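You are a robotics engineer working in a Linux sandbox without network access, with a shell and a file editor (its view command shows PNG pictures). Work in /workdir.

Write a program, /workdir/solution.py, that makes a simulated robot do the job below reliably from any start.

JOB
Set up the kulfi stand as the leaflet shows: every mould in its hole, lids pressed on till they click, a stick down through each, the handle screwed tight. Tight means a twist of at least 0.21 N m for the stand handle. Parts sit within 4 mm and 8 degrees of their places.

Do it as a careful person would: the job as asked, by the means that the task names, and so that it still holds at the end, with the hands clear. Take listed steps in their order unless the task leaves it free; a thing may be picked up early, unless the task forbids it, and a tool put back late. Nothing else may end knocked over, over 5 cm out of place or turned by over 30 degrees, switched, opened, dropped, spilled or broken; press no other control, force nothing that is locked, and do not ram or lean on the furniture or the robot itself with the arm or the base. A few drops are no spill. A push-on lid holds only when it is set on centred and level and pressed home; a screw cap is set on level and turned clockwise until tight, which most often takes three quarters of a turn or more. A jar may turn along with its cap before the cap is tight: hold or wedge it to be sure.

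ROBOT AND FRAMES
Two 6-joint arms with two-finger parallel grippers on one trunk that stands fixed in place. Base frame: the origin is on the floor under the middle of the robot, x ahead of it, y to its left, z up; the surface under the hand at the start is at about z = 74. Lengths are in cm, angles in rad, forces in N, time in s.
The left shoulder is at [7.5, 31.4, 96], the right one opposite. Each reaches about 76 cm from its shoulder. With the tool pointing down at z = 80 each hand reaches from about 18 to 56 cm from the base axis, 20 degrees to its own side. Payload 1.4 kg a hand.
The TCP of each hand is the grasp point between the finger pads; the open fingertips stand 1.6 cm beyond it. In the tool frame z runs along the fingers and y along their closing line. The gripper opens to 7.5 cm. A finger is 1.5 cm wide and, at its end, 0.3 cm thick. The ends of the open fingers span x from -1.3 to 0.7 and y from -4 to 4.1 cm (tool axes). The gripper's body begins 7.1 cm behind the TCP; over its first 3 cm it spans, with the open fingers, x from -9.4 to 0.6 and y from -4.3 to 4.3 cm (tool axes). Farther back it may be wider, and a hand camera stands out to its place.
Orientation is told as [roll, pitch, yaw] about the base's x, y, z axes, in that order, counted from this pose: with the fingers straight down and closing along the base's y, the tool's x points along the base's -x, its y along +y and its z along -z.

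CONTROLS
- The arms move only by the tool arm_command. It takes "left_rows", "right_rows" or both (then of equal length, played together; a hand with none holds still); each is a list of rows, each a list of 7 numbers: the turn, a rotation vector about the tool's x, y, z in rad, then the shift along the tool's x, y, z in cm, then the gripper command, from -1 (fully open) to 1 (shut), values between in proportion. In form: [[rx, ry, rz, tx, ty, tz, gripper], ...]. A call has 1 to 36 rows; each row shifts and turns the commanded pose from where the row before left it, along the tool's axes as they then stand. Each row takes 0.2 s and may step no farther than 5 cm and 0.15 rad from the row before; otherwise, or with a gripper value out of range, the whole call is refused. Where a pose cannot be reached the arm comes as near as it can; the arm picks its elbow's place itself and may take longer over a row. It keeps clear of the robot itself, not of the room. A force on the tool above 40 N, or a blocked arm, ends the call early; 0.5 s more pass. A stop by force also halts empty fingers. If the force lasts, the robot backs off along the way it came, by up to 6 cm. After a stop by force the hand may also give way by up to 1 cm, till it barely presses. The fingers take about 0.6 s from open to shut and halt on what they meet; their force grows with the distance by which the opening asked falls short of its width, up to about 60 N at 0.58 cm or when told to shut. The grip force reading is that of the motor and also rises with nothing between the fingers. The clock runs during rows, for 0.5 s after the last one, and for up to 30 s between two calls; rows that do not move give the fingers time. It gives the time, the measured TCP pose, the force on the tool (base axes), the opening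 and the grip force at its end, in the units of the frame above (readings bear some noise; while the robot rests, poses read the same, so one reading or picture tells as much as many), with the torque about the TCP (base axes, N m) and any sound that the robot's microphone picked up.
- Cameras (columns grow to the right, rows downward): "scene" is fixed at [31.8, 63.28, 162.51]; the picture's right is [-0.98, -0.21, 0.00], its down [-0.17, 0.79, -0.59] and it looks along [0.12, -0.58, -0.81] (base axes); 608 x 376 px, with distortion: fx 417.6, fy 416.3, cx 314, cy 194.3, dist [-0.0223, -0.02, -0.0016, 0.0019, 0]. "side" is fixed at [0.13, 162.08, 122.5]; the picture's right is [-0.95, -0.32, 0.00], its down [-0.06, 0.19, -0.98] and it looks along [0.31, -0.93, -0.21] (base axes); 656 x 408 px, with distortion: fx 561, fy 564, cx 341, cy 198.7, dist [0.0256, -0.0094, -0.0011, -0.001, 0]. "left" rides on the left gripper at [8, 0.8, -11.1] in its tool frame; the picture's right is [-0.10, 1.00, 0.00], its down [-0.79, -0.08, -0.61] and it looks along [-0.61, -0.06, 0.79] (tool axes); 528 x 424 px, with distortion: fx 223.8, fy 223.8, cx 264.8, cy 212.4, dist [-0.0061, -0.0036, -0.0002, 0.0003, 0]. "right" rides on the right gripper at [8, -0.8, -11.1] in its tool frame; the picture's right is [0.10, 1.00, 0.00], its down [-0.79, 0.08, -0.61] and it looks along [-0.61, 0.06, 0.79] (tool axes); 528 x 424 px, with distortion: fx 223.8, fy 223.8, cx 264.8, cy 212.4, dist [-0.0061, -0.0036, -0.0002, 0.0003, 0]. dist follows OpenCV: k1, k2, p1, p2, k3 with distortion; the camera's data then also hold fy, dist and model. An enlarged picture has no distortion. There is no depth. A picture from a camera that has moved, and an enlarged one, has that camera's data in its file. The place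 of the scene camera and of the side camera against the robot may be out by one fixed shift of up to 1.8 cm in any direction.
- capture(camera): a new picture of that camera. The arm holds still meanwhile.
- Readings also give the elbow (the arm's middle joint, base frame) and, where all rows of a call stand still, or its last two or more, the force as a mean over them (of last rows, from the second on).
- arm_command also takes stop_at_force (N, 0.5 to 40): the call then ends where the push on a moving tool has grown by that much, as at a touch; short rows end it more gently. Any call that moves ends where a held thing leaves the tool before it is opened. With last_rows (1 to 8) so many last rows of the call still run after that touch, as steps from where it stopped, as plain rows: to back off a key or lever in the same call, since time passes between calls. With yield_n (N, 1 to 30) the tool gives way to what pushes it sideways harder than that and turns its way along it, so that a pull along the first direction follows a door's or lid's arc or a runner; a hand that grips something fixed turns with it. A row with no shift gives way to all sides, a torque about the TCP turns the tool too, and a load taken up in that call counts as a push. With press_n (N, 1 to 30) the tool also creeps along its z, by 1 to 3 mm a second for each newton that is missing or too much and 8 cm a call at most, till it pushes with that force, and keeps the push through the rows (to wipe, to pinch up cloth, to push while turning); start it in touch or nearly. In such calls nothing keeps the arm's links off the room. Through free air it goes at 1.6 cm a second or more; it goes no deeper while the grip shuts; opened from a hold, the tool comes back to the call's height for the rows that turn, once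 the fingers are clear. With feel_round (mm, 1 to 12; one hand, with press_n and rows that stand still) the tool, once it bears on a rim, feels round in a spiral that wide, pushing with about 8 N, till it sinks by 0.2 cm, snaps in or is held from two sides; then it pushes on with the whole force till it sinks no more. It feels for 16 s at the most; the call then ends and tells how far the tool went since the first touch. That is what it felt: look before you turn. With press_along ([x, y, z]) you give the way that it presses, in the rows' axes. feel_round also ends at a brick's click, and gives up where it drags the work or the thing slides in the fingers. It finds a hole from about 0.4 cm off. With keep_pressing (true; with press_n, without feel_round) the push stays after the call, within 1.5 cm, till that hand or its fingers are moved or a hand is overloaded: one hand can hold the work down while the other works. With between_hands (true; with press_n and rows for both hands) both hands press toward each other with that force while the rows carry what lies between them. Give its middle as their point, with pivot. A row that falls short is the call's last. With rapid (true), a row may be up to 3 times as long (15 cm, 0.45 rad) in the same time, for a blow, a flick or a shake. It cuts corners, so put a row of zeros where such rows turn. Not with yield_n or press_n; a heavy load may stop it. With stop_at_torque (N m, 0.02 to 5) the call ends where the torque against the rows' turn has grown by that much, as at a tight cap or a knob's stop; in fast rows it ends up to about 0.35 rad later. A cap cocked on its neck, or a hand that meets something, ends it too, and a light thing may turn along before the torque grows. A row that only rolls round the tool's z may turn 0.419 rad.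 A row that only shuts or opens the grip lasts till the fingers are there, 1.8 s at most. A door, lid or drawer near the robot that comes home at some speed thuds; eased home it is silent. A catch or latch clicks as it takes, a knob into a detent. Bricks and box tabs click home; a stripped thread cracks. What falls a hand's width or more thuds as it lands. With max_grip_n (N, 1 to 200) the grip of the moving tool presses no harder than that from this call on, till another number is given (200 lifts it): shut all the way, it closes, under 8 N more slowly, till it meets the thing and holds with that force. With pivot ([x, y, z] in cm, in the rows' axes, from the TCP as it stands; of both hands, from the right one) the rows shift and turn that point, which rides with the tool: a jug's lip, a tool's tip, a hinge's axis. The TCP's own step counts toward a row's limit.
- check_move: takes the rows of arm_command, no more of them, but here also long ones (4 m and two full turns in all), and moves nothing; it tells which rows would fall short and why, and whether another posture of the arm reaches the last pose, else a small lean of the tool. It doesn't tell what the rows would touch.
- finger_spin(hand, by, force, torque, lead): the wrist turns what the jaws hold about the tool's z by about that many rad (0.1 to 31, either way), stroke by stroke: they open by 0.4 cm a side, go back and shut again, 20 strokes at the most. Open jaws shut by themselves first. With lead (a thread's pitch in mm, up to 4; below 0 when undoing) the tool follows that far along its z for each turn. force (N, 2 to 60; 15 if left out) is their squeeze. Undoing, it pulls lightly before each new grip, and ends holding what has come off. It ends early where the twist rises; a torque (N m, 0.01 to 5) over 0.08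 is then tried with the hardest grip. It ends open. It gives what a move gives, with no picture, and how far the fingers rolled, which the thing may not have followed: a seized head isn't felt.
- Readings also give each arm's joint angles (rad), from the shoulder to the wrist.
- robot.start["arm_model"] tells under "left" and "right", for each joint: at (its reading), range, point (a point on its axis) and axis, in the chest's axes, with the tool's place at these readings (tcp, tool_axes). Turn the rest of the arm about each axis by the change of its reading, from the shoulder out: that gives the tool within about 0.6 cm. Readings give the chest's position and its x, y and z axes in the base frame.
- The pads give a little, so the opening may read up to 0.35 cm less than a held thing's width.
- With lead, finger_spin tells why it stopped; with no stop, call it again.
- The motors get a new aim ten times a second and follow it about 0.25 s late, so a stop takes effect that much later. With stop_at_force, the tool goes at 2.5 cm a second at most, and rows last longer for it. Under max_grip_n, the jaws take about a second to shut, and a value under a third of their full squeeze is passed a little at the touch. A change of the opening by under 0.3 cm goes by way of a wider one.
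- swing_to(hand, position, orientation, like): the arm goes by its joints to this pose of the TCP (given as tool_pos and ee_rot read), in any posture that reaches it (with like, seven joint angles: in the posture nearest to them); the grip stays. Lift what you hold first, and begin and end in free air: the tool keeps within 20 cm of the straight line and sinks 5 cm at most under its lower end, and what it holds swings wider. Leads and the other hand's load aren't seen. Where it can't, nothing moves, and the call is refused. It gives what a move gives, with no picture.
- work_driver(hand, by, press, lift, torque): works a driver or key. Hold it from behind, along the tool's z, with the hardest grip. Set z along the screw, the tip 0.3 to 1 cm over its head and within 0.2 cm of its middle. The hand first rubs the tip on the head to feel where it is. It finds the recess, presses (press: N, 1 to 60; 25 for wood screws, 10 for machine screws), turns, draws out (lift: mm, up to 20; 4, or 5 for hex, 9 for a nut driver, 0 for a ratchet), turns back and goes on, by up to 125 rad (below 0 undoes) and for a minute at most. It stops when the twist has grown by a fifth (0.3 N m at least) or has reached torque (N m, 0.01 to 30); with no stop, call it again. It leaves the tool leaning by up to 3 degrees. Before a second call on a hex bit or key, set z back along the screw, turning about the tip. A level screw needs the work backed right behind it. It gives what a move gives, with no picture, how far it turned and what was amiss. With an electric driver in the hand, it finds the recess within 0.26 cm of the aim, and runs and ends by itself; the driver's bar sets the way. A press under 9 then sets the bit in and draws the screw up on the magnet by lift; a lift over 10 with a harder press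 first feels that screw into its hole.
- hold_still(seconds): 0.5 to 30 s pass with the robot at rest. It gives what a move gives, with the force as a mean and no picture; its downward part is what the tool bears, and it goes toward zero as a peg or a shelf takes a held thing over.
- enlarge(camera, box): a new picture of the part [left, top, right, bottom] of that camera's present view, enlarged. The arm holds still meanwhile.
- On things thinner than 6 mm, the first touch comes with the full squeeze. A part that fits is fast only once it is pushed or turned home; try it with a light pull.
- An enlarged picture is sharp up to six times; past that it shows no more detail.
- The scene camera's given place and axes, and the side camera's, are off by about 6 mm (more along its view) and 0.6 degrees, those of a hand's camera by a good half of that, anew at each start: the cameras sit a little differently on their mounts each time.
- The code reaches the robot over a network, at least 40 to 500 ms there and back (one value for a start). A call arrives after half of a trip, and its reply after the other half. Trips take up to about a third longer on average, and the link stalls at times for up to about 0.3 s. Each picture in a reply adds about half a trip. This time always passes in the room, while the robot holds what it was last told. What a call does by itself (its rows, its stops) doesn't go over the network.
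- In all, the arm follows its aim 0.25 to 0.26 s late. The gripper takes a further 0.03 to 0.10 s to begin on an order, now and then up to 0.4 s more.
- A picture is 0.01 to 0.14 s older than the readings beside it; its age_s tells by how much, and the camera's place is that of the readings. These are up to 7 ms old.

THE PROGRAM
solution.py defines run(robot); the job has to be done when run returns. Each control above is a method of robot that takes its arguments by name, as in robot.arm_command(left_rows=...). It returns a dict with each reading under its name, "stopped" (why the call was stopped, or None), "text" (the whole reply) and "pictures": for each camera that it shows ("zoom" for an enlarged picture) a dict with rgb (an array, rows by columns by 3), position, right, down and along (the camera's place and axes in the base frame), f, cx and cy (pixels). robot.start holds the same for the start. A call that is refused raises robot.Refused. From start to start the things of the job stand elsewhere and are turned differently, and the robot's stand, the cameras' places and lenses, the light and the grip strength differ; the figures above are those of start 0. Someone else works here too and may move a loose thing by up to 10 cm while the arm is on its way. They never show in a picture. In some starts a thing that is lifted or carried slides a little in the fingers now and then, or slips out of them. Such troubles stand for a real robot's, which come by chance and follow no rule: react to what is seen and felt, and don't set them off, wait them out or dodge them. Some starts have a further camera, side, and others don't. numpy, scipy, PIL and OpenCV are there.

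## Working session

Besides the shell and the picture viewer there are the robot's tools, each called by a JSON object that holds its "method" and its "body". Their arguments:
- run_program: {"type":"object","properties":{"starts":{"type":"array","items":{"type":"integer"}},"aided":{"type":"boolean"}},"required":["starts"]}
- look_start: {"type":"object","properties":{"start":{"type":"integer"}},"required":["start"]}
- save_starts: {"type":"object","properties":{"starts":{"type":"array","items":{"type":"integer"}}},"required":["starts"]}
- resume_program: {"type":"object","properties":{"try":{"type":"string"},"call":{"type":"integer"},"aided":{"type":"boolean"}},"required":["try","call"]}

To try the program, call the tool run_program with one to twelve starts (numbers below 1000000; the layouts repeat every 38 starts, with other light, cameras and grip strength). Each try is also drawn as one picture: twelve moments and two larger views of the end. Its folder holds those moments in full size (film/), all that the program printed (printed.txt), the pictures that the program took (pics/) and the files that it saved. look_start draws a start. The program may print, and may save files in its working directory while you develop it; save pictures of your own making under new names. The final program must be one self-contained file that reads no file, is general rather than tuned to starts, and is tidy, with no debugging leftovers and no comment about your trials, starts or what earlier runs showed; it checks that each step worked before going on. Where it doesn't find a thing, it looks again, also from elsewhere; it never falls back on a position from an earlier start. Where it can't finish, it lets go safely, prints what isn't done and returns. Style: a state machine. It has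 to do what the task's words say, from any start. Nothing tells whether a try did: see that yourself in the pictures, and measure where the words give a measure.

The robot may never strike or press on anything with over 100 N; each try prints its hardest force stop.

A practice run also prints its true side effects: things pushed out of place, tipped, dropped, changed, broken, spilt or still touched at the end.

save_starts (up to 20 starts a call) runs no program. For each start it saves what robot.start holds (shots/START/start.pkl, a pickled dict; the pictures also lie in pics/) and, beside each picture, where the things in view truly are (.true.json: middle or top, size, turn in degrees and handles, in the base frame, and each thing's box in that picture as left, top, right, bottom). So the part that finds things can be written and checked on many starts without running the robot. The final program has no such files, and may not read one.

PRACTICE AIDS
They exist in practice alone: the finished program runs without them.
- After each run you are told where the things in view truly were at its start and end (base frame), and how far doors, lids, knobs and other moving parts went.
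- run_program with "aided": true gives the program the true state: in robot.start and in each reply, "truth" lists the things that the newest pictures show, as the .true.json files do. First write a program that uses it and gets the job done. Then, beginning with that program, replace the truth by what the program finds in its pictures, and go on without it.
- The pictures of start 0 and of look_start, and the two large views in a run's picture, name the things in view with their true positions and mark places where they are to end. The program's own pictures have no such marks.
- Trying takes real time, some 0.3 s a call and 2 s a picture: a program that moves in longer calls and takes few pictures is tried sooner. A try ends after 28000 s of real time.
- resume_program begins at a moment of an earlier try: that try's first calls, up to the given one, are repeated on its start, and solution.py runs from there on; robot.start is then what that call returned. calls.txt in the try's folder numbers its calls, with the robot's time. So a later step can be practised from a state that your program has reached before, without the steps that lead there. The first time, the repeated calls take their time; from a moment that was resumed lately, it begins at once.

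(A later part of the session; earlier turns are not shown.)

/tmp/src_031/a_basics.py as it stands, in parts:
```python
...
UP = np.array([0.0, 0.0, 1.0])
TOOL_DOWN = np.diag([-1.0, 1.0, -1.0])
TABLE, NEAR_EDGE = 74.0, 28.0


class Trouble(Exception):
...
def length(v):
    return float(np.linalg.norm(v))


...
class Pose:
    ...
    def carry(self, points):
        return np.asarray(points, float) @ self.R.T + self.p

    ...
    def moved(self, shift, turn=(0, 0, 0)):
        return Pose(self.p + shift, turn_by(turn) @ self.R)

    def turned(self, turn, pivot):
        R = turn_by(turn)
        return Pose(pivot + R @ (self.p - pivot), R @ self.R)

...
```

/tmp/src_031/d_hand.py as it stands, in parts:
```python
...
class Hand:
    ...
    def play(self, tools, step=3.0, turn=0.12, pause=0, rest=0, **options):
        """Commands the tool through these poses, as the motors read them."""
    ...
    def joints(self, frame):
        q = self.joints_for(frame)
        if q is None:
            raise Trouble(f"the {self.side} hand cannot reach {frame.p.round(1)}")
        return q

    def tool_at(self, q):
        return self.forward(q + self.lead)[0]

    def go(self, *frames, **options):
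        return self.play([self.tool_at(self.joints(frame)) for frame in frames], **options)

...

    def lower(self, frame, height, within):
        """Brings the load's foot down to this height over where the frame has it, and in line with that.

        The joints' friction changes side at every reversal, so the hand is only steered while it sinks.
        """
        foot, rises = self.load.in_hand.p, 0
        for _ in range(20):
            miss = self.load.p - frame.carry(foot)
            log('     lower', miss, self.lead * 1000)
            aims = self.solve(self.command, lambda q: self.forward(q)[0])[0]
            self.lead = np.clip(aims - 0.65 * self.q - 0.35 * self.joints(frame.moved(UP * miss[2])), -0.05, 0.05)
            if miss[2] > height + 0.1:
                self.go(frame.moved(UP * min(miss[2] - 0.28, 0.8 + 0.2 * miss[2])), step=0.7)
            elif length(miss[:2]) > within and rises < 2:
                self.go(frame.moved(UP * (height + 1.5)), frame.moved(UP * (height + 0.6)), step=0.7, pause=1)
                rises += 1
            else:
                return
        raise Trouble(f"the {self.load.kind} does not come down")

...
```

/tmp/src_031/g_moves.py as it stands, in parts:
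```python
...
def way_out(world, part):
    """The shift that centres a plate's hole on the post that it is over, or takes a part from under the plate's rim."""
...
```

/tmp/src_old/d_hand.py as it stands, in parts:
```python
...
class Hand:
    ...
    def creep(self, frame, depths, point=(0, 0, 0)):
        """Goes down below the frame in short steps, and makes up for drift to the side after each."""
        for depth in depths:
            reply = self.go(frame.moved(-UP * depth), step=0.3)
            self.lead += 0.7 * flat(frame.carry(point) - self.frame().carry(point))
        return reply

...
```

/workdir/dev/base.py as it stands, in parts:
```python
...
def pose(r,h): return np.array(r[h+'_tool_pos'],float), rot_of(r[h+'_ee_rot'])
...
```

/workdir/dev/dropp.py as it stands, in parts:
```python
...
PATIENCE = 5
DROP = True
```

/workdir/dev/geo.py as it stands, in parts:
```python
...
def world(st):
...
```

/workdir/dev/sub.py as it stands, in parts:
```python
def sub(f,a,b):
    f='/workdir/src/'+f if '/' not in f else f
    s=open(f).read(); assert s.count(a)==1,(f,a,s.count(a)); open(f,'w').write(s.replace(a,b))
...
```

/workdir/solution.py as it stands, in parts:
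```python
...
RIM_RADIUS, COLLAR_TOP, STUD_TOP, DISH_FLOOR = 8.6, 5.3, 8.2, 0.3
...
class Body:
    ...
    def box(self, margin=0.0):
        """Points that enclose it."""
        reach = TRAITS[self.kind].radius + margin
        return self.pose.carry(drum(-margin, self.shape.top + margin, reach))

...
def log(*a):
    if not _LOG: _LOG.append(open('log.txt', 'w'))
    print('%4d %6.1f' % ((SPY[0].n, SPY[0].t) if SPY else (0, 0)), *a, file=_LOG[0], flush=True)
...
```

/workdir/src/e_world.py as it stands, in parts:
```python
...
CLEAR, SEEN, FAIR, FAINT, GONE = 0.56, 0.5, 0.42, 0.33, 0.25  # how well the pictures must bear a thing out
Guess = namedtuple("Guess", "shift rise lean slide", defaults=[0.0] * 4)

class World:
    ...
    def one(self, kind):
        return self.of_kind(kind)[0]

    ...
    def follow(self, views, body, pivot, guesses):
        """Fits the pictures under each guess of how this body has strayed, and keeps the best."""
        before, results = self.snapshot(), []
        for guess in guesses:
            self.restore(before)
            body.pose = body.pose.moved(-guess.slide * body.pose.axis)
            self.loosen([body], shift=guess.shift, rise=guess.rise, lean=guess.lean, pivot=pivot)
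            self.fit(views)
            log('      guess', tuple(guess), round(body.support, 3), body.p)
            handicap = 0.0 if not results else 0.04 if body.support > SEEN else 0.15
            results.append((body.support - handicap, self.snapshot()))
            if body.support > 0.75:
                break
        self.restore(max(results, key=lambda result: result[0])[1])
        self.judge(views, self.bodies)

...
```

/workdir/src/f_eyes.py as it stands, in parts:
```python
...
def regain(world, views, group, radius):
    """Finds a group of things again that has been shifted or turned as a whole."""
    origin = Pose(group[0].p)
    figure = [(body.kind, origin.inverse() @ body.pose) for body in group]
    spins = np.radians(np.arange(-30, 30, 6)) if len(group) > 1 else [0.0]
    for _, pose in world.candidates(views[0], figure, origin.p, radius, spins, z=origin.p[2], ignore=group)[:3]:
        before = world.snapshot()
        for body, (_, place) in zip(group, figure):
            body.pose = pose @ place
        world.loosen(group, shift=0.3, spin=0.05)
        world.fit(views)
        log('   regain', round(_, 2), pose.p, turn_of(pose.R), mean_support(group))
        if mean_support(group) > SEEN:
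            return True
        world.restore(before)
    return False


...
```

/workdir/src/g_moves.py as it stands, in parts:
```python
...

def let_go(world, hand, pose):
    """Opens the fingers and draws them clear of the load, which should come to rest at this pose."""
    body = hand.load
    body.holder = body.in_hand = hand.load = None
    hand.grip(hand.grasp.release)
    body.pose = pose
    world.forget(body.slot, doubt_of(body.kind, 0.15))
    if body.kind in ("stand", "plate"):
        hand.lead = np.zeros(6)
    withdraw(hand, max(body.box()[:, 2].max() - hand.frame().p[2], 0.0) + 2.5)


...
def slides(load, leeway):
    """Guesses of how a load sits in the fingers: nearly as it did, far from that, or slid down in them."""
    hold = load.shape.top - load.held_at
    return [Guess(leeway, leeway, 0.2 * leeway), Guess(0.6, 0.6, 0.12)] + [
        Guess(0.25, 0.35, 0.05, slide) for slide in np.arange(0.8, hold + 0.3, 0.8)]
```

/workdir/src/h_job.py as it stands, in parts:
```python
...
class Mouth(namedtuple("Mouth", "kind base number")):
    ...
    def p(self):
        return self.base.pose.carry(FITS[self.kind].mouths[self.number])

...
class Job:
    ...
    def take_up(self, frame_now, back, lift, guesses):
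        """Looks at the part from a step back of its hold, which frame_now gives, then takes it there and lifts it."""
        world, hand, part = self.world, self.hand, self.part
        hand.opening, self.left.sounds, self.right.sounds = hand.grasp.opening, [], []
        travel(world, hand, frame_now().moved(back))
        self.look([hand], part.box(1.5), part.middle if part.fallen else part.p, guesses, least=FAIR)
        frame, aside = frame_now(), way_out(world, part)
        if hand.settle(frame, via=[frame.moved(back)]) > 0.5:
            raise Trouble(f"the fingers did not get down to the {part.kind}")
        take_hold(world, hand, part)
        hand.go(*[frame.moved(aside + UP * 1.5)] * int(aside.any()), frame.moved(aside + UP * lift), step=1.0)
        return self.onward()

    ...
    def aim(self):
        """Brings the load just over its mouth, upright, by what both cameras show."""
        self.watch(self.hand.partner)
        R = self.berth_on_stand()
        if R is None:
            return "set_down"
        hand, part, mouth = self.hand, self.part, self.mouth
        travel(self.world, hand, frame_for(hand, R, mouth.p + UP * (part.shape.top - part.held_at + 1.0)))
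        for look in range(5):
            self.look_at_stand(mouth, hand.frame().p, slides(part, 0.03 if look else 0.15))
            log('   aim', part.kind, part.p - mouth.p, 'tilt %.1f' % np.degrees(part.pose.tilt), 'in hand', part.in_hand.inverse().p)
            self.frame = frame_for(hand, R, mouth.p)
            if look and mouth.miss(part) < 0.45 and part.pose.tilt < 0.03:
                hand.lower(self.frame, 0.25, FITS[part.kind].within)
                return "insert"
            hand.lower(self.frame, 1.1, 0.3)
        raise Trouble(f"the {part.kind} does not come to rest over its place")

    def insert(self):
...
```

View /tmp/o.png

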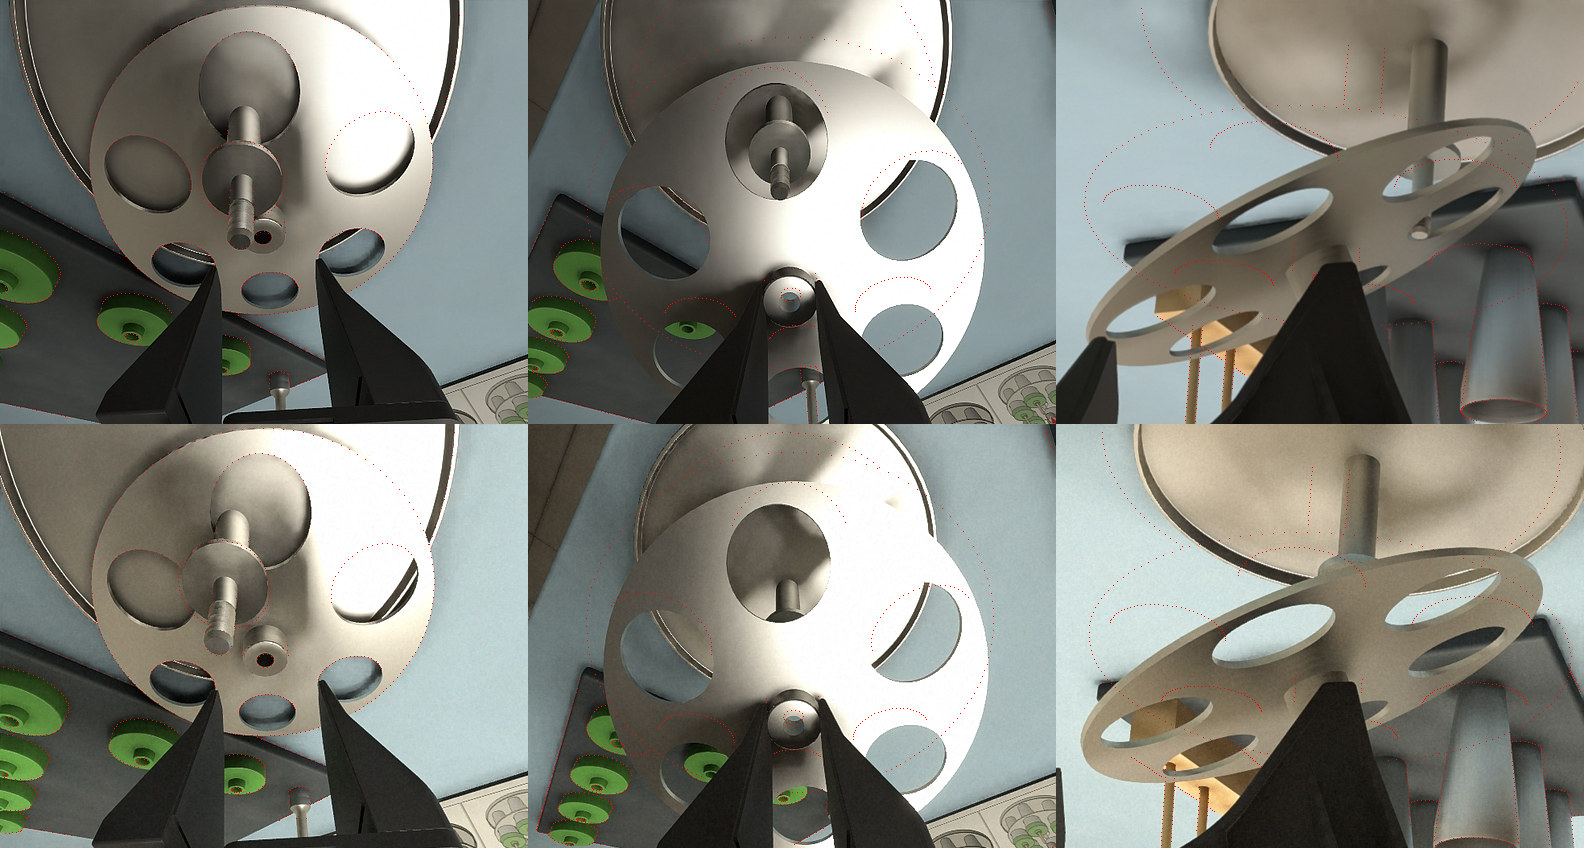

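```bash
cd /workdir; for s in 14 22; do echo "=========== $s"; sed -n '/found plate/,$p' runs/034_start$s/log.txt | grep -E "aim|TROUBLE|guess|grip|seated| in " | cut -c1-170 | head -50; done; ls runs/034_start3/ck runs/034_start18/ck | tr '\n' ' '; cat dev/ck.py; head -70 runs/034_start3/calls.txt | tail -22
```

```text
=========== 14
  55  166.6       guess (0.15, 0.0, 0.0, 0.0) 0.939 [46.73 -8.15 77.09]
  59  172.3    grip plate 2.24 33.6
  60  173.5 == STATE aim
  63  176.3       guess (0.15, 0.15, 0.03, 0.0) 0.35 [37.09  6.3  83.81]
  63  176.3       guess (0.6, 0.6, 0.12, 0.0) 0.472 [37.06  6.37 83.72]
  63  176.3       guess (0.25, 0.35, 0.05, np.float64(0.8)) 0.292 [37.08  6.36 83.01]
  63  176.3    aim plate [-0.27 -0.44  1.64] tilt 1.8 in hand [-0.06 -0.02  0.39]
  66  178.5       guess (0.03, 0.03, 0.006, 0.0) 0.345 [37.4   6.64 83.31]
  66  178.5       guess (0.6, 0.6, 0.12, 0.0) 0.698 [37.39  6.7  83.16]
  66  178.5       guess (0.25, 0.35, 0.05, np.float64(0.8)) 0.29 [37.43  6.77 82.8 ]
  66  178.5    aim plate [ 0.03 -0.04  1.  ] tilt 6.0 in hand [-0.06 -0.01  0.48]
  68  178.5       guess (0.03, 0.03, 0.006, 0.0) 0.738 [37.41  6.7  83.18]
  68  178.5       guess (0.6, 0.6, 0.12, 0.0) 0.741 [37.4   6.68 83.18]
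  68  178.5       guess (0.25, 0.35, 0.05, np.float64(0.8)) 0.17 [37.5   6.69 82.62]
  68  178.5    aim plate [ 0.05 -0.05  1.01] tilt 6.6 in hand [-0.04 -0.01  0.45]
  70  178.5       guess (0.03, 0.03, 0.006, 0.0) 0.749 [37.42  6.69 83.17]
  70  178.5       guess (0.6, 0.6, 0.12, 0.0) 0.753 [37.4   6.68 83.17]
  70  178.5    aim plate [ 0.05 -0.05  1.01] tilt 6.8 in hand [-0.03 -0.02  0.44]
  72  178.5       guess (0.03, 0.03, 0.006, 0.0) 0.763 [37.42  6.68 83.16]
  72  178.5    aim plate [ 0.06 -0.06  1.  ] tilt 6.9 in hand [-0.03 -0.02  0.44]
  72  178.5 TROUBLE aim the plate does not come to rest over its place
  74  184.4 == STATE aim
  77  185.7       guess (0.15, 0.15, 0.03, 0.0) 0.786 [37.6   6.57 83.74]
  77  185.7    aim plate [ 0.23 -0.16  1.58] tilt 0.5 in hand [-0.03 -0.02  0.44]
  80  187.2       guess (0.03, 0.03, 0.006, 0.0) 0.792 [37.28  6.63 83.16]
  80  187.2    aim plate [-0.1  -0.09  1.  ] tilt 0.8 in hand [-0.03 -0.02  0.44]
  89  198.5    in plate 1.2 [ 0.    0.01 -0.97] [ 2.   0.9 -1.1]
  90  200.5    in plate 3.3 [ 0.03  0.08 -2.82] [ 2.2  2.4 -0.3]
  94  203.2       guess (0.1, 0.1, 0.03, 0.0) 0.801 [37.34  6.81 79.32]
  94  203.2 seated plate [-0.02  0.1   0.06] miss 0.10 tilt 0.1 support 0.80
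=========== 22
  55  162.6       guess (0.15, 0.0, 0.0, 0.0) 0.982 [ 48.54 -19.41  75.93]
  58  166.6    grip plate 2.34 37.8
  59  167.8 == STATE aim
  62  172.2       guess (0.15, 0.15, 0.03, 0.0) 0.891 [36.28  6.41 83.22]
  62  172.2    aim plate [-0.26 -0.13  1.06] tilt 2.6 in hand [-0.12 -0.02  0.69]
  64  172.2       guess (0.03, 0.03, 0.006, 0.0) 0.89 [36.26  6.47 83.27]
  64  172.2    aim plate [-0.27 -0.08  1.11] tilt 2.6 in hand [-0.11 -0.02  0.7 ]
  66  172.2       guess (0.03, 0.03, 0.006, 0.0) 0.886 [36.27  6.47 83.27]
  66  172.2    aim plate [-0.26 -0.09  1.11] tilt 2.6 in hand [-0.12 -0.02  0.7 ]
  68  172.2       guess (0.03, 0.03, 0.006, 0.0) 0.882 [36.27  6.47 83.27]
  68  172.2    aim plate [-0.26 -0.09  1.12] tilt 2.6 in hand [-0.12 -0.02  0.7 ]
  70  172.2       guess (0.03, 0.03, 0.006, 0.0) 0.89 [36.27  6.47 83.27]
  70  172.2    aim plate [-0.26 -0.09  1.12] tilt 2.6 in hand [-0.12 -0.02  0.7 ]
  70  172.2 TROUBLE aim the plate does not come to rest over its place
  72  176.5 == STATE aim
  75  177.8       guess (0.15, 0.15, 0.03, 0.0) 0.898 [36.43  6.34 83.45]
  75  177.8    aim plate [-0.1  -0.21  1.31] tilt 1.0 in hand [-0.12 -0.01  0.7 ]
  78  179.0       guess (0.03, 0.03, 0.006, 0.0) 0.888 [36.42  6.34 82.9 ]
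  78  179.0    aim plate [-0.13 -0.22  0.76] tilt 0.9 in hand [-0.12 -0.02  0.7 ]
  88  190.7    in plate 1.2 [0.1  0.07 0.18] [3.  3.2 3.6]
  88  190.7 TROUBLE insert the plate has caught on something
  90  192.8 == STATE aim
  93  194.1       guess (0.15, 0.15, 0.03, 0.0) 0.901 [36.52  6.24 83.47]
  93  194.1    aim plate [-0.02 -0.31  1.33] tilt 1.1 in hand [-0.12 -0.02  0.7 ]
  96  195.4       guess (0.03, 0.03, 0.006, 0.0) 0.884 [36.54  6.33 82.94]
  96  195.4    aim plate [-0.   -0.22  0.81] tilt 0.8 in hand [-0.12 -0.02  0.7 ]
  99  199.2    in plate 1.2 [-0.01  0.04 -0.67] [-0.2 -0.2 -1.4]
 100  201.1    in plate 3.3 [ 0.    0.02 -2.8 ] [ 0.2  1.2 -1.5]
 104  203.5       guess (0.1, 0.1, 0.03, 0.0) 0.829 [36.54  6.54 79.34]
 104  203.5 seated plate [ 0.04 -0.02  0.11] miss 0.05 tilt 0.1 support 0.83
runs/034_start18/ck: 0000_survey.pkl 0018_choose.pkl 0018_pick.pkl 0020_recover.pkl 0023_survey.pkl 0041_choose.pkl 0041_pick.pkl 0047_set_down_stand.pkl 0053_choose.pkl 0053_pick.pkl 0061_aim.pkl 0063_recover.pkl 0066_search.pkl 0077_choose.pkl 0077_pick.pkl 0084_aim.pkl 0087_find_stand.pkl  runs/034_start3/ck: 0000_survey.pkl 0018_choose.pkl 0018_pick.pkl 0024_set_down_stand.pkl 0030_choose.pkl 0030_pick.pkl 0037_aim.pkl 0039_recover.pkl 0042_search.pkl 0053_choose.pkl 0053_pick.pkl 0061_aim.pkl 0064_find_stand.pkl # ck.py RUN KIND n1 n2...: bodies of a kind in the checkpoints nearest after these calls, with the truth
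import sys,os,glob; sys.path.insert(0,'/workdir/dev')
from replay import *
os.makedirs('/tmp/s1',exist_ok=True); os.chdir('/tmp/s1')
exec(source("harness.py"))
class Refused(Exception): pass
d='/workdir/runs/'+sys.argv[1]; kind=sys.argv[2]; SPY[:]=[None]; C=load_calls(d); cks=sorted(glob.glob(d+'/ck/*.pkl'))
NAME={'mould':'kulfi mould','lid':'lid','stick':'stick','plate':'plate','handle':'handle','stand':'kulfi stand'}[kind]
for n in map(int,sys.argv[3:]):
    f=[c for c in cks if int(os.path.basename(c)[:4])>=n][0]; job,state,m=_U(open(f,'rb')).load()
    print(os.path.basename(f),[(b.point(b.shape.top/2).round(1).tolist(),round(np.degrees(b.pose.tilt)),'m'*bool(b.mouth)) for b in job.world.of_kind(kind)])
    j=m
    while j>0 and 'truth' not in C[j][2]: j-=1
    print('   truth',[(t['centre'],t['tilt']) for t in C[j][2].get('truth',[]) if NAME in t['name']])
47 127.7 s enlarge
48 134.6 s arm_command
49 134.9 s capture
50 135.3 s enlarge
51 142.0 s arm_command
52 142.2 s capture
53 142.7 s enlarge
54 178.8 s arm_command
55 184.1 s arm_command
56 184.4 s enlarge
57 186.3 s arm_command
58 187.3 s arm_command
59 188.3 s arm_command
60 190.7 s arm_command
61 192.6 s arm_command
62 194.9 s arm_command
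63 195.2 s enlarge
64 195.5 s enlarge
65 197.6 s arm_command
66 198.8 s arm_command
67 201.5 s arm_command
68 201.8 s capture
```

```bash
cd /workdir; python - <<'E'
import sys; sys.path.insert(0,'dev')
from sub import sub
sub('f_eyes.py',"log('   regain', round(_, 2), pose.p,","log('   regain', pose.p,")
sub('e_world.py','Guess = namedtuple("Guess", "shift rise lean slide", defaults=[0.0] * 4)',
    'Guess = namedtuple("Guess", "shift rise lean slide swing", defaults=[0.0] * 4 + [(0.0, 0.0, 0.0)])')
sub('e_world.py','body.pose = body.pose.moved(-guess.slide * body.pose.axis)\n','body.pose = body.pose.moved(-guess.slide * body.pose.axis).turned(guess.swing, pivot)\n')
sub('g_moves.py','''    """Guesses of how a load sits in the fingers: nearly as it did, far from that, or slid down in them."""
    hold = load.shape.top - load.held_at
    return [Guess(leeway, leeway, 0.2 * leeway), Guess(0.6, 0.6, 0.12)] + [
        Guess(0.25, 0.35, 0.05, slide) for slide in np.arange(0.8, hold + 0.3, 0.8)]''',
'''    """Guesses of how a load sits in the fingers: nearly as it did, far from that, slid down, or swung between them."""
    hold, hinge = load.shape.top - load.held_at, load.holder.frame().R[:, 1]
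    swings = (0.15, -0.15, 0.35, -0.35, 0.55, -0.55) if load.kind == "plate" else ()
    return [Guess(leeway, leeway, 0.2 * leeway), Guess(0.6, 0.6, 0.12),
            *(Guess(0.25, 0.35, 0.05, slide) for slide in np.arange(0.8, hold + 0.3, 0.8)),
            *(Guess(0.25, 0.35, 0.05, swing=angle * hinge) for angle in swings)]''')
sub('g_moves.py','''def let_go(world, hand, pose):''','''def lift_load(world, hand, frame, height):
    """Lifts the load from the frame where it was taken; a plate with the post through a hole is eased up the post."""
    load, aside = hand.load, way_out(world, hand.load)
    if load.kind == "plate" and aside.any():
        start, clear = hand.frame().moved(aside), world.one("stand").p[2] + STUD_TOP + 1.0
        hand.creep(start.moved(UP * rise) for rise in np.arange(0.6, clear - load.box()[:, 2].min(), 0.6))
    else:
        hand.go(*[frame.moved(aside + UP * 1.5)] * int(aside.any()), frame.moved(aside + UP * height), step=1.0)


def let_go(world, hand, pose):''')
sub('h_job.py','''        frame, aside = frame_now(), way_out(world, part)
''','''        frame = frame_now()
''')
sub('h_job.py','''        hand.go(*[frame.moved(aside + UP * 1.5)] * int(aside.any()), frame.moved(aside + UP * lift), step=1.0)
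''','''        lift_load(world, hand, frame, lift)
''')
sub('d_hand.py','''    def lower(self, frame, height, within):''','''    def creep(self, frames):
        """Goes to these frames one by one, leading the soft joints by what they fell short of the last."""
        for frame in frames:
            q = self.joints(frame)
            self.play([self.tool_at(q)], step=0.7)
            log('     creep', self.frame().p - frame.p, self.lead * 1000, self.force)
            self.lead = np.clip(self.lead + 0.65 * (q - self.q), -0.04, 0.04)

    def lower(self, frame, height, within):''')
sub('d_hand.py','''        for _ in range(20):
            miss = self.load.p - frame.carry(foot)
''','''        for moves in range(20):
            miss, askew = self.load.p - frame.carry(foot), not moves and self.load.pose.tilt > UPRIGHT
''')
sub('d_hand.py','elif length(miss[:2]) > within and rises < 2:','elif (askew or length(miss[:2]) > within) and rises < 2:')
sub('h_job.py','part.pose.tilt < 0.03:','part.pose.tilt <= UPRIGHT:')
sub('a_basics.py','TABLE, NEAR_EDGE = 74.0, 28.0\n','TABLE, NEAR_EDGE = 74.0, 28.0\nUPRIGHT = 0.03  # the most that a part may lean as it is put in\n')
E
python dev/build.py dropp.py resume=runs/034_start3/ck/0064_find_stand.pkl; cp solution.py /tmp/ra.py; python dev/build.py dropp.py resume=runs/034_start3/ck/0053_pick.pkl; sed -i 's/^DROP = True/DROP = False/' solution.py /tmp/ra.py
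```

```text
2087 lines
2087 lines
```

{"method": "resume_program", "body": {"try": "034_start3", "call": 53, "aided": true}}

```text
start 3: the program ran to its end; ended at 202 s after 42 calls; force stops 0; side effects: none; picture: runs/035_start3/film.png
truly, at the start (base frame, cm): kulfi stand middle [49.7, 7.1, 78.1], turned -97.0 degrees; holder plate middle [51.3, -26.3, 76.0], turned -73.0 degrees; kulfi mould middle [35.3, 40.3, 79.6], turned -88.0 degrees; kulfi mould middle [35.5, 32.1, 79.6], turned -88.0 degrees; kulfi mould middle [35.8, 23.9, 79.6], turned -88.0 degrees; kulfi mould middle [43.8, 40.5, 79.6], turned -88.0 degrees; kulfi mould middle [44.0, 32.3, 79.6], turned -88.0 degrees; kulfi mould middle [44.3, 24.1, 79.6], turned -88.0 degrees; bamboo stick middle [53.0, 42.8, 81.7], turned -88.0 degrees; bamboo stick middle [53.4, 38.6, 81.7], turned -88.0 degrees; bamboo stick middle [53.5, 34.6, 81.7], turned -88.0 degrees; bamboo stick middle [53.6, 30.6, 81.7], turned -88.0 degrees; bamboo stick middle [53.5, 26.6, 81.7], turned -88.0 degrees; bamboo stick middle [53.6, 22.8, 81.7], turned -88.0 degrees; mould lid middle [32.8, -9.6, 76.2], turned -87.0 degrees; mould lid middle [33.3, -17.4, 76.2], turned -87.0 degrees
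truly, at the end (base frame, cm): kulfi stand middle [37.2, 5.9, 78.1], turned -98.0 degrees; holder plate middle [37.2, 5.9, 80.0], turned -39.0 degrees; kulfi mould middle [35.3, 40.3, 79.6], turned -88.0 degrees; kulfi mould middle [35.5, 32.1, 79.6], turned -88.0 degrees; kulfi mould middle [35.8, 23.9, 79.6], turned -88.0 degrees; kulfi mould middle [43.8, 40.5, 79.6], turned -88.0 degrees; kulfi mould middle [44.0, 32.3, 79.6], turned -88.0 degrees; kulfi mould middle [44.3, 24.1, 79.6], turned -88.0 degrees; bamboo stick middle [53.0, 42.8, 81.7], turned -88.0 degrees; bamboo stick middle [53.4, 38.6, 81.7], turned -88.0 degrees; bamboo stick middle [53.5, 34.6, 81.7], turned -88.0 degrees; bamboo stick middle [53.6, 30.6, 81.7], turned -88.0 degrees; bamboo stick middle [53.5, 26.6, 81.7], turned -88.0 degrees; bamboo stick middle [53.6, 22.8, 81.7], turned -88.0 degrees; mould lid middle [32.8, -9.6, 76.2], turned -87.0 degrees; mould lid middle [33.3, -17.4, 76.2], turned -87.0 degrees
PLATE SEATED
```

```bash
cd /workdir; grep -E "creep|aim|TROUBLE|guess|grip|seated| in " runs/035_start3/log.txt | cut -c1-170; cp /tmp/ra.py solution.py
```

```text
  56  154.4       guess (0.15, 0.0, 0.0, 0.0, (0.0, 0.0, 0.0)) 0.81 [40.55  3.64 75.03]
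  59  159.9    grip plate 2.24 36.5
  60  161.3      creep [-0.7   0.99 -0.45] [ 3.55  3.55  2.38 -1.34  3.49  1.56] [-2.3  4.8 -0.2]
  61  162.4      creep [-0.63  0.92 -0.88] [  7.64   1.85  -5.96 -16.75   1.77   5.56] [ 1.3  0.9 -2.1]
  62  163.7      creep [-0.43  0.67 -0.9 ] [  8.78  -8.19 -11.17 -28.2   -6.82   7.93] [ 6.6 -5.8 -5.4]
  63  164.8      creep [ 0.61 -1.04  0.35] [ 10.62 -20.02 -13.76 -34.59 -11.12   9.1 ] [-6.5  4.5 -1.6]
  64  166.0      creep [ 0.09 -0.59  0.22] [  7.3  -21.46  -3.73 -19.63  -4.57   5.33] [-1.4  0.7 -1.9]
  65  167.0      creep [-0.05 -0.25 -0.12] [  3.65 -19.17  -2.77 -11.67   0.22   1.82] [-1.1  0.  -3. ]
  66  168.0      creep [-0.03 -0.07  0.01] [  1.63 -20.09  -4.8   -5.34   3.06   0.51] [ 0.3 -1.4 -2.2]
  67  169.0      creep [0.03 0.   0.02] [  1.92 -16.74 -10.76   1.31   6.16   0.17] [-1.   0.6 -2.9]
  68  170.2      creep [ 0.01 -0.03  0.14] [  0.89 -17.53  -8.67  -0.5    2.92   0.44] [ 8.5 -5.8 -3.5]
  69  171.2      creep [-0.09  0.09 -0.22] [ -0.35 -15.    -9.52  -0.05  -0.05  -0.76] [ 0.  -0.7 -2.5]
  70  172.3      creep [0.06 0.01 0.02] [  0.05 -16.07 -13.35   2.43   0.49  -0.98] [-0.4  0.3 -2.8]
  71  173.3      creep [-0.02 -0.09  0.11] [  1.27 -17.41 -10.54   0.51   1.88  -0.42] [-5.3  3.4 -2.6]
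  72  174.3      creep [-0.    0.07 -0.02] [  0.04 -17.95  -6.63  -3.26   1.68  -0.97] [-0.9 -0.4 -2.4]
  72  174.3 == STATE aim
  75  176.8       guess (0.15, 0.15, 0.03, 0.0, (0.0, 0.0, 0.0)) 0.892 [36.28  6.49 83.47]
  75  176.8    aim plate [-0.34  0.33  1.31] tilt 1.3 in hand [-0.02  0.01  0.59]
  79  180.0       guess (0.03, 0.03, 0.006, 0.0, (0.0, 0.0, 0.0)) 0.882 [36.61  6.22 83.15]
  79  180.0    aim plate [0.   0.08 0.99] tilt 0.1 in hand [-0.02  0.01  0.59]
  90  196.0    in plate 1.2 [ 0.04  0.12 -1.12] [-0.2  0.1 -0.5]
  91  198.2    in plate 3.3 [ 0.05  0.07 -2.91] [ 1.2 -0.5  0.7]
  95  201.2       guess (0.1, 0.1, 0.03, 0.0, (0.0, 0.0, 0.0)) 0.816 [36.63  6.2  79.31]
  95  201.2 seated plate [0.04 0.07 0.05] miss 0.07 tilt 0.1 support 0.82
```

{"method": "resume_program", "body": {"try": "034_start3", "call": 64, "aided": true}}

```text
start 3: the program ran to its end; ended at 326 s after 81 calls; force stops 0; side effects: none; picture: runs/036_start3/film.png
truly, at the start (base frame, cm): kulfi stand middle [49.7, 7.1, 78.1], turned -97.0 degrees; holder plate middle [51.3, -26.3, 76.0], turned -73.0 degrees; kulfi mould middle [35.3, 40.3, 79.6], turned -88.0 degrees; kulfi mould middle [35.5, 32.1, 79.6], turned -88.0 degrees; kulfi mould middle [35.8, 23.9, 79.6], turned -88.0 degrees; kulfi mould middle [43.8, 40.5, 79.6], turned -88.0 degrees; kulfi mould middle [44.0, 32.3, 79.6], turned -88.0 degrees; kulfi mould middle [44.3, 24.1, 79.6], turned -88.0 degrees; bamboo stick middle [53.0, 42.8, 81.7], turned -88.0 degrees; bamboo stick middle [53.4, 38.6, 81.7], turned -88.0 degrees; bamboo stick middle [53.5, 34.6, 81.7], turned -88.0 degrees; bamboo stick middle [53.6, 30.6, 81.7], turned -88.0 degrees; bamboo stick middle [53.5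, 26.6, 81.7], turned -88.0 degrees; bamboo stick middle [53.6, 22.8, 81.7], turned -88.0 degrees; mould lid middle [32.8, -9.6, 76.2], turned -87.0 degrees; mould lid middle [33.3, -17.4, 76.2], turned -87.0 degrees
truly, at the end (base frame, cm): kulfi stand middle [26.9, 11.7, 78.1], turned -112.0 degrees; holder plate middle [41.0, 6.9, 75.3], turned -75.0 degrees; kulfi mould middle [35.3, 40.3, 79.6], turned -88.0 degrees; kulfi mould middle [35.5, 32.1, 79.6], turned -88.0 degrees; kulfi mould middle [35.8, 23.9, 79.6], turned -88.0 degrees; kulfi mould middle [43.8, 40.5, 79.6], turned -88.0 degrees; kulfi mould middle [44.0, 32.3, 79.6], turned -88.0 degrees; kulfi mould middle [44.3, 24.1, 79.6], turned -88.0 degrees; bamboo stick middle [53.0, 42.8, 81.7], turned -88.0 degrees; bamboo stick middle [53.3, 38.6, 81.7], turned -88.0 degrees; bamboo stick middle [53.5, 34.6, 81.7], turned -88.0 degrees; bamboo stick middle [53.6, 30.6, 81.7], turned -88.0 degrees; bamboo stick middle [53.7, 26.6, 81.7], turned -88.0 degrees; bamboo stick middle [53.6, 22.8, 81.7], turned -88.0 degrees; mould lid middle [32.8, -9.6, 76.2], turned -87.0 degrees; mould lid middle [33.3, -17.4, 76.2], turned -87.0 degrees
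aim: the stand is not where it was
aim: the stand is not where it was
aim: the stand is not where it was
insert: the plate has caught on something
not done: the handle is not tight; still to be placed: 1 plate, 6 mould, 6 lid, 6 stick, 1 handle
```

```bash
cd /workdir; grep -vE "lower|settle|down" runs/036_start3/log.txt | sed -E 's/np.float64//g; s/array//g' | cut -c1-150 | head -120
```

```text
  64    0.0 == STATE find_stand
  68  200.5    regain [34.21  7.68 73.96] [0. 0. 0.] 0.5630860000499945
  69  204.0 == STATE recover
  71  206.2 == STATE aim
  71  206.2    stance 0.1 -1.0 [ 0.66  0.45  1.95  0.48  1.55 -0.01] 6.32
  74  208.2       guess (0.15, 0.15, 0.03, 0.0, (0.0, 0.0, 0.0)) 0.088 [34.86  7.34 83.71]
  74  208.2       guess (0.6, 0.6, 0.12, 0.0, (0.0, 0.0, 0.0)) 0.108 [35.04  7.09 83.75]
  74  208.2       guess (0.25, 0.35, 0.05, (0.8), (0.0, 0.0, 0.0)) 0.058 [34.98  7.3  82.68]
  74  208.2       guess (0.25, 0.35, 0.05, 0.0, ([ 0.09,  0.12, -0.  ])) 0.047 [34.77  7.36 83.76]
  74  208.2       guess (0.25, 0.35, 0.05, 0.0, ([-0.09, -0.12,  0.  ])) 0.091 [34.99  7.09 83.71]
  74  208.2       guess (0.25, 0.35, 0.05, 0.0, ([ 0.22,  0.28, -0.  ])) 0.04 [34.51  7.47 83.68]
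  74  208.2       guess (0.25, 0.35, 0.05, 0.0, ([-0.22, -0.28,  0.  ])) 0.309 [35.34  7.11 83.79]
  74  208.2       guess (0.25, 0.35, 0.05, 0.0, ([ 0.34,  0.43, -0.  ])) -0.019 [34.63  7.58 83.71]
  74  208.2       guess (0.25, 0.35, 0.05, 0.0, ([-0.34, -0.43,  0.  ])) 0.612 [35.25  7.08 83.64]
  74  208.2    look ['left', 'right'] plate 0.61 group 0.01 lid:0.60 lid:0.81 lid:0.66 lid:0.76 wid:0.89 sta:0.01 nar:0.89 mou:0.43 mou:0.71 mou:0.63 
  74  208.2 TROUBLE aim the stand is not where it was
  74  208.2 == STATE find_stand
  78  221.0    regain [31.61  7.96 73.96] [0. 0. 0.] 0.6322984376081932
  79  223.7 == STATE recover
  81  225.9 == STATE aim
  81  225.9    stance 0.1 -1.0 [ 0.69  0.37  2.07  0.44  1.55 -0.01] 6.32
  84  228.0       guess (0.15, 0.15, 0.03, 0.0, (0.0, 0.0, 0.0)) 0.035 [32.14  7.94 83.69]
  84  228.0       guess (0.6, 0.6, 0.12, 0.0, (0.0, 0.0, 0.0)) 0.022 [32.28  7.86 83.88]
  84  228.0       guess (0.25, 0.35, 0.05, (0.8), (0.0, 0.0, 0.0)) 0.058 [32.25  7.99 82.82]
  84  228.0       guess (0.25, 0.35, 0.05, 0.0, ([ 0.1 ,  0.11, -0.  ])) -0.006 [32.2   8.05 83.72]
  84  228.0       guess (0.25, 0.35, 0.05, 0.0, ([-0.1 , -0.11,  0.  ])) 0.086 [32.39  7.71 83.67]
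  84  228.0       guess (0.25, 0.35, 0.05, 0.0, ([ 0.23,  0.27, -0.  ])) -0.029 [31.92  8.17 83.7 ]
  84  228.0       guess (0.25, 0.35, 0.05, 0.0, ([-0.23, -0.27,  0.  ])) 0.326 [32.57  7.6  83.7 ]
  84  228.0       guess (0.25, 0.35, 0.05, 0.0, ([ 0.36,  0.42, -0.  ])) -0.034 [32.05  8.1  83.73]
  84  228.0       guess (0.25, 0.35, 0.05, 0.0, ([-0.36, -0.42,  0.  ])) 0.536 [32.58  7.74 83.71]
  84  228.0    look ['left', 'right'] plate 0.54 group -0.03 lid:0.62 lid:0.82 lid:0.65 wid:0.88 sta:-0.03 nar:0.82 mou:0.40 mou:0.66 pla:0.54
  84  228.0 TROUBLE aim the stand is not where it was
  84  228.0 == STATE find_stand
  88  236.3    regain [29.58 10.51 73.96] [0. 0. 0.] 0.8454716726965588
  89  239.1 == STATE recover
  91  241.3 == STATE aim
  91  241.3    stance 0.1 -1.0 [ 0.67  0.27  2.21  0.4   1.55 -0.02] 6.32
  92  243.3    ASTRAY [ 0.86 -0.76  0.13 -0.03 -0.03 -0.  ]
  95  244.9       guess (0.15, 0.15, 0.03, 0.0, (0.0, 0.0, 0.0)) 0.084 [29.51 10.24 84.09]
  95  244.9       guess (0.6, 0.6, 0.12, 0.0, (0.0, 0.0, 0.0)) 0.099 [29.66 10.23 84.09]
  95  244.9       guess (0.25, 0.35, 0.05, (0.8), (0.0, 0.0, 0.0)) 0.103 [29.5  10.27 83.45]
  95  244.9       guess (0.25, 0.35, 0.05, 0.0, ([ 0.1 ,  0.12, -0.  ])) 0.077 [29.41 10.32 83.97]
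  95  244.9       guess (0.25, 0.35, 0.05, 0.0, ([-0.1 , -0.12,  0.  ])) 0.163 [29.69  9.93 84.18]
  95  244.9       guess (0.25, 0.35, 0.05, 0.0, ([ 0.22,  0.27, -0.  ])) -0.015 [29.34 10.44 84.26]
  95  244.9       guess (0.25, 0.35, 0.05, 0.0, ([-0.22, -0.27,  0.  ])) 0.299 [29.91  9.93 84.22]
  95  244.9       guess (0.25, 0.35, 0.05, 0.0, ([ 0.35,  0.42, -0.01])) -0.036 [29.29 10.63 84.39]
  95  244.9       guess (0.25, 0.35, 0.05, 0.0, ([-0.35, -0.42,  0.01])) 0.473 [29.82 10.04 84.22]
  95  244.9    look ['left', 'right'] plate 0.47 group -0.12 lid:0.63 lid:0.76 lid:0.58 wid:0.88 sta:-0.12 nar:0.82 mou:0.53 mou:0.59 mou:0.74 sti:0.8
  95  244.9 TROUBLE aim the stand is not where it was
  95  244.9 == STATE find_stand
  99  253.8    regain [28.14  2.99 73.96] [0. 0. 0.] 0.19208058161784758
  99  253.8    regain [25.14  9.59 73.96] [0. 0. 0.] 0.16087978735418096
  99  253.8    regain [20.64 12.29 73.96] [0. 0. 0.] 0.19194889505916873
 101  257.0    regain [26.04 10.79 73.96] [0. 0. 0.] 0.6390945994646597
 102  260.3 == STATE recover
 104  262.4 == STATE aim
 104  262.4    stance 0.1 -1.0 [ 0.74  0.18  2.32  0.37  1.54 -0.02] 6.3
 105  263.9    ASTRAY [-1.21  1.   -0.38  0.03  0.04  0.01]
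 108  265.4       guess (0.15, 0.15, 0.03, 0.0, (0.0, 0.0, 0.0)) 0.042 [26.03 10.72 84.07]
 108  265.4       guess (0.6, 0.6, 0.12, 0.0, (0.0, 0.0, 0.0)) 0.077 [26.33 10.53 84.26]
 108  265.4       guess (0.25, 0.35, 0.05, (0.8), (0.0, 0.0, 0.0)) 0.105 [26.01 10.63 83.16]
 108  265.4       guess (0.25, 0.35, 0.05, 0.0, ([0.1 , 0.11, 0.  ])) 0.042 [26.04 10.81 83.95]
 108  265.4       guess (0.25, 0.35, 0.05, 0.0, ([-0.1 , -0.11, -0.  ])) 0.104 [26.17 10.46 84.09]
 108  265.4       guess (0.25, 0.35, 0.05, 0.0, ([0.24, 0.25, 0.  ])) 0.012 [25.82 11.03 84.3 ]
 108  265.4       guess (0.25, 0.35, 0.05, 0.0, ([-0.24, -0.25, -0.  ])) 0.36 [26.5  10.33 84.15]
 108  265.4       guess (0.25, 0.35, 0.05, 0.0, ([0.38, 0.4 , 0.  ])) 0.007 [25.59 11.05 84.29]
 108  265.4       guess (0.25, 0.35, 0.05, 0.0, ([-0.38, -0.4 , -0.  ])) 0.491 [26.39 10.52 84.09]
 108  265.4    look ['left', 'right'] plate 0.49 group 0.52 lid:0.52 sta:0.52 nar:0.81 mou:0.52 mou:0.63 mou:0.58 pla:0.49
 108  265.4    aim plate [ 0.12 -0.31  1.93] tilt 31.0 in hand [-0.01  0.01  0.82]
 114  275.2       guess (0.03, 0.03, 0.006, 0.0, (0.0, 0.0, 0.0)) 0.561 [26.48 10.66 83.22]
 114  275.2       guess (0.6, 0.6, 0.12, 0.0, (0.0, 0.0, 0.0)) 0.885 [26.6  10.53 83.02]
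 114  275.2    look ['left', 'right'] plate 0.89 group 0.82 sta:0.82 nar:0.85 mou:0.11 pla:0.89
 114  275.2    aim plate [ 0.33 -0.35  0.86] tilt 1.9 in hand [0.09 0.02 0.88]
 118  279.8       guess (0.03, 0.03, 0.006, 0.0, (0.0, 0.0, 0.0)) 0.891 [26.21 10.91 83.2 ]
 118  279.8    look ['left', 'right'] plate 0.89 group 0.87 sta:0.87 nar:0.80 mou:0.08 pla:0.89
 118  279.8    aim plate [-0.07  0.    1.04] tilt 0.7 in hand [0.09 0.02 0.88]
 128  293.4 == STATE insert
 129  295.5    in plate 1.2 [ 0.05 -0.13 -0.01] [ 1.1 -1.2  6. ]
 129  295.5 TROUBLE insert the plate has caught on something
 129  295.5 == STATE give_up
 141  313.7 == STATE clear_off
 145  325.6 == STATE report
 145  325.6 == STATE done
```

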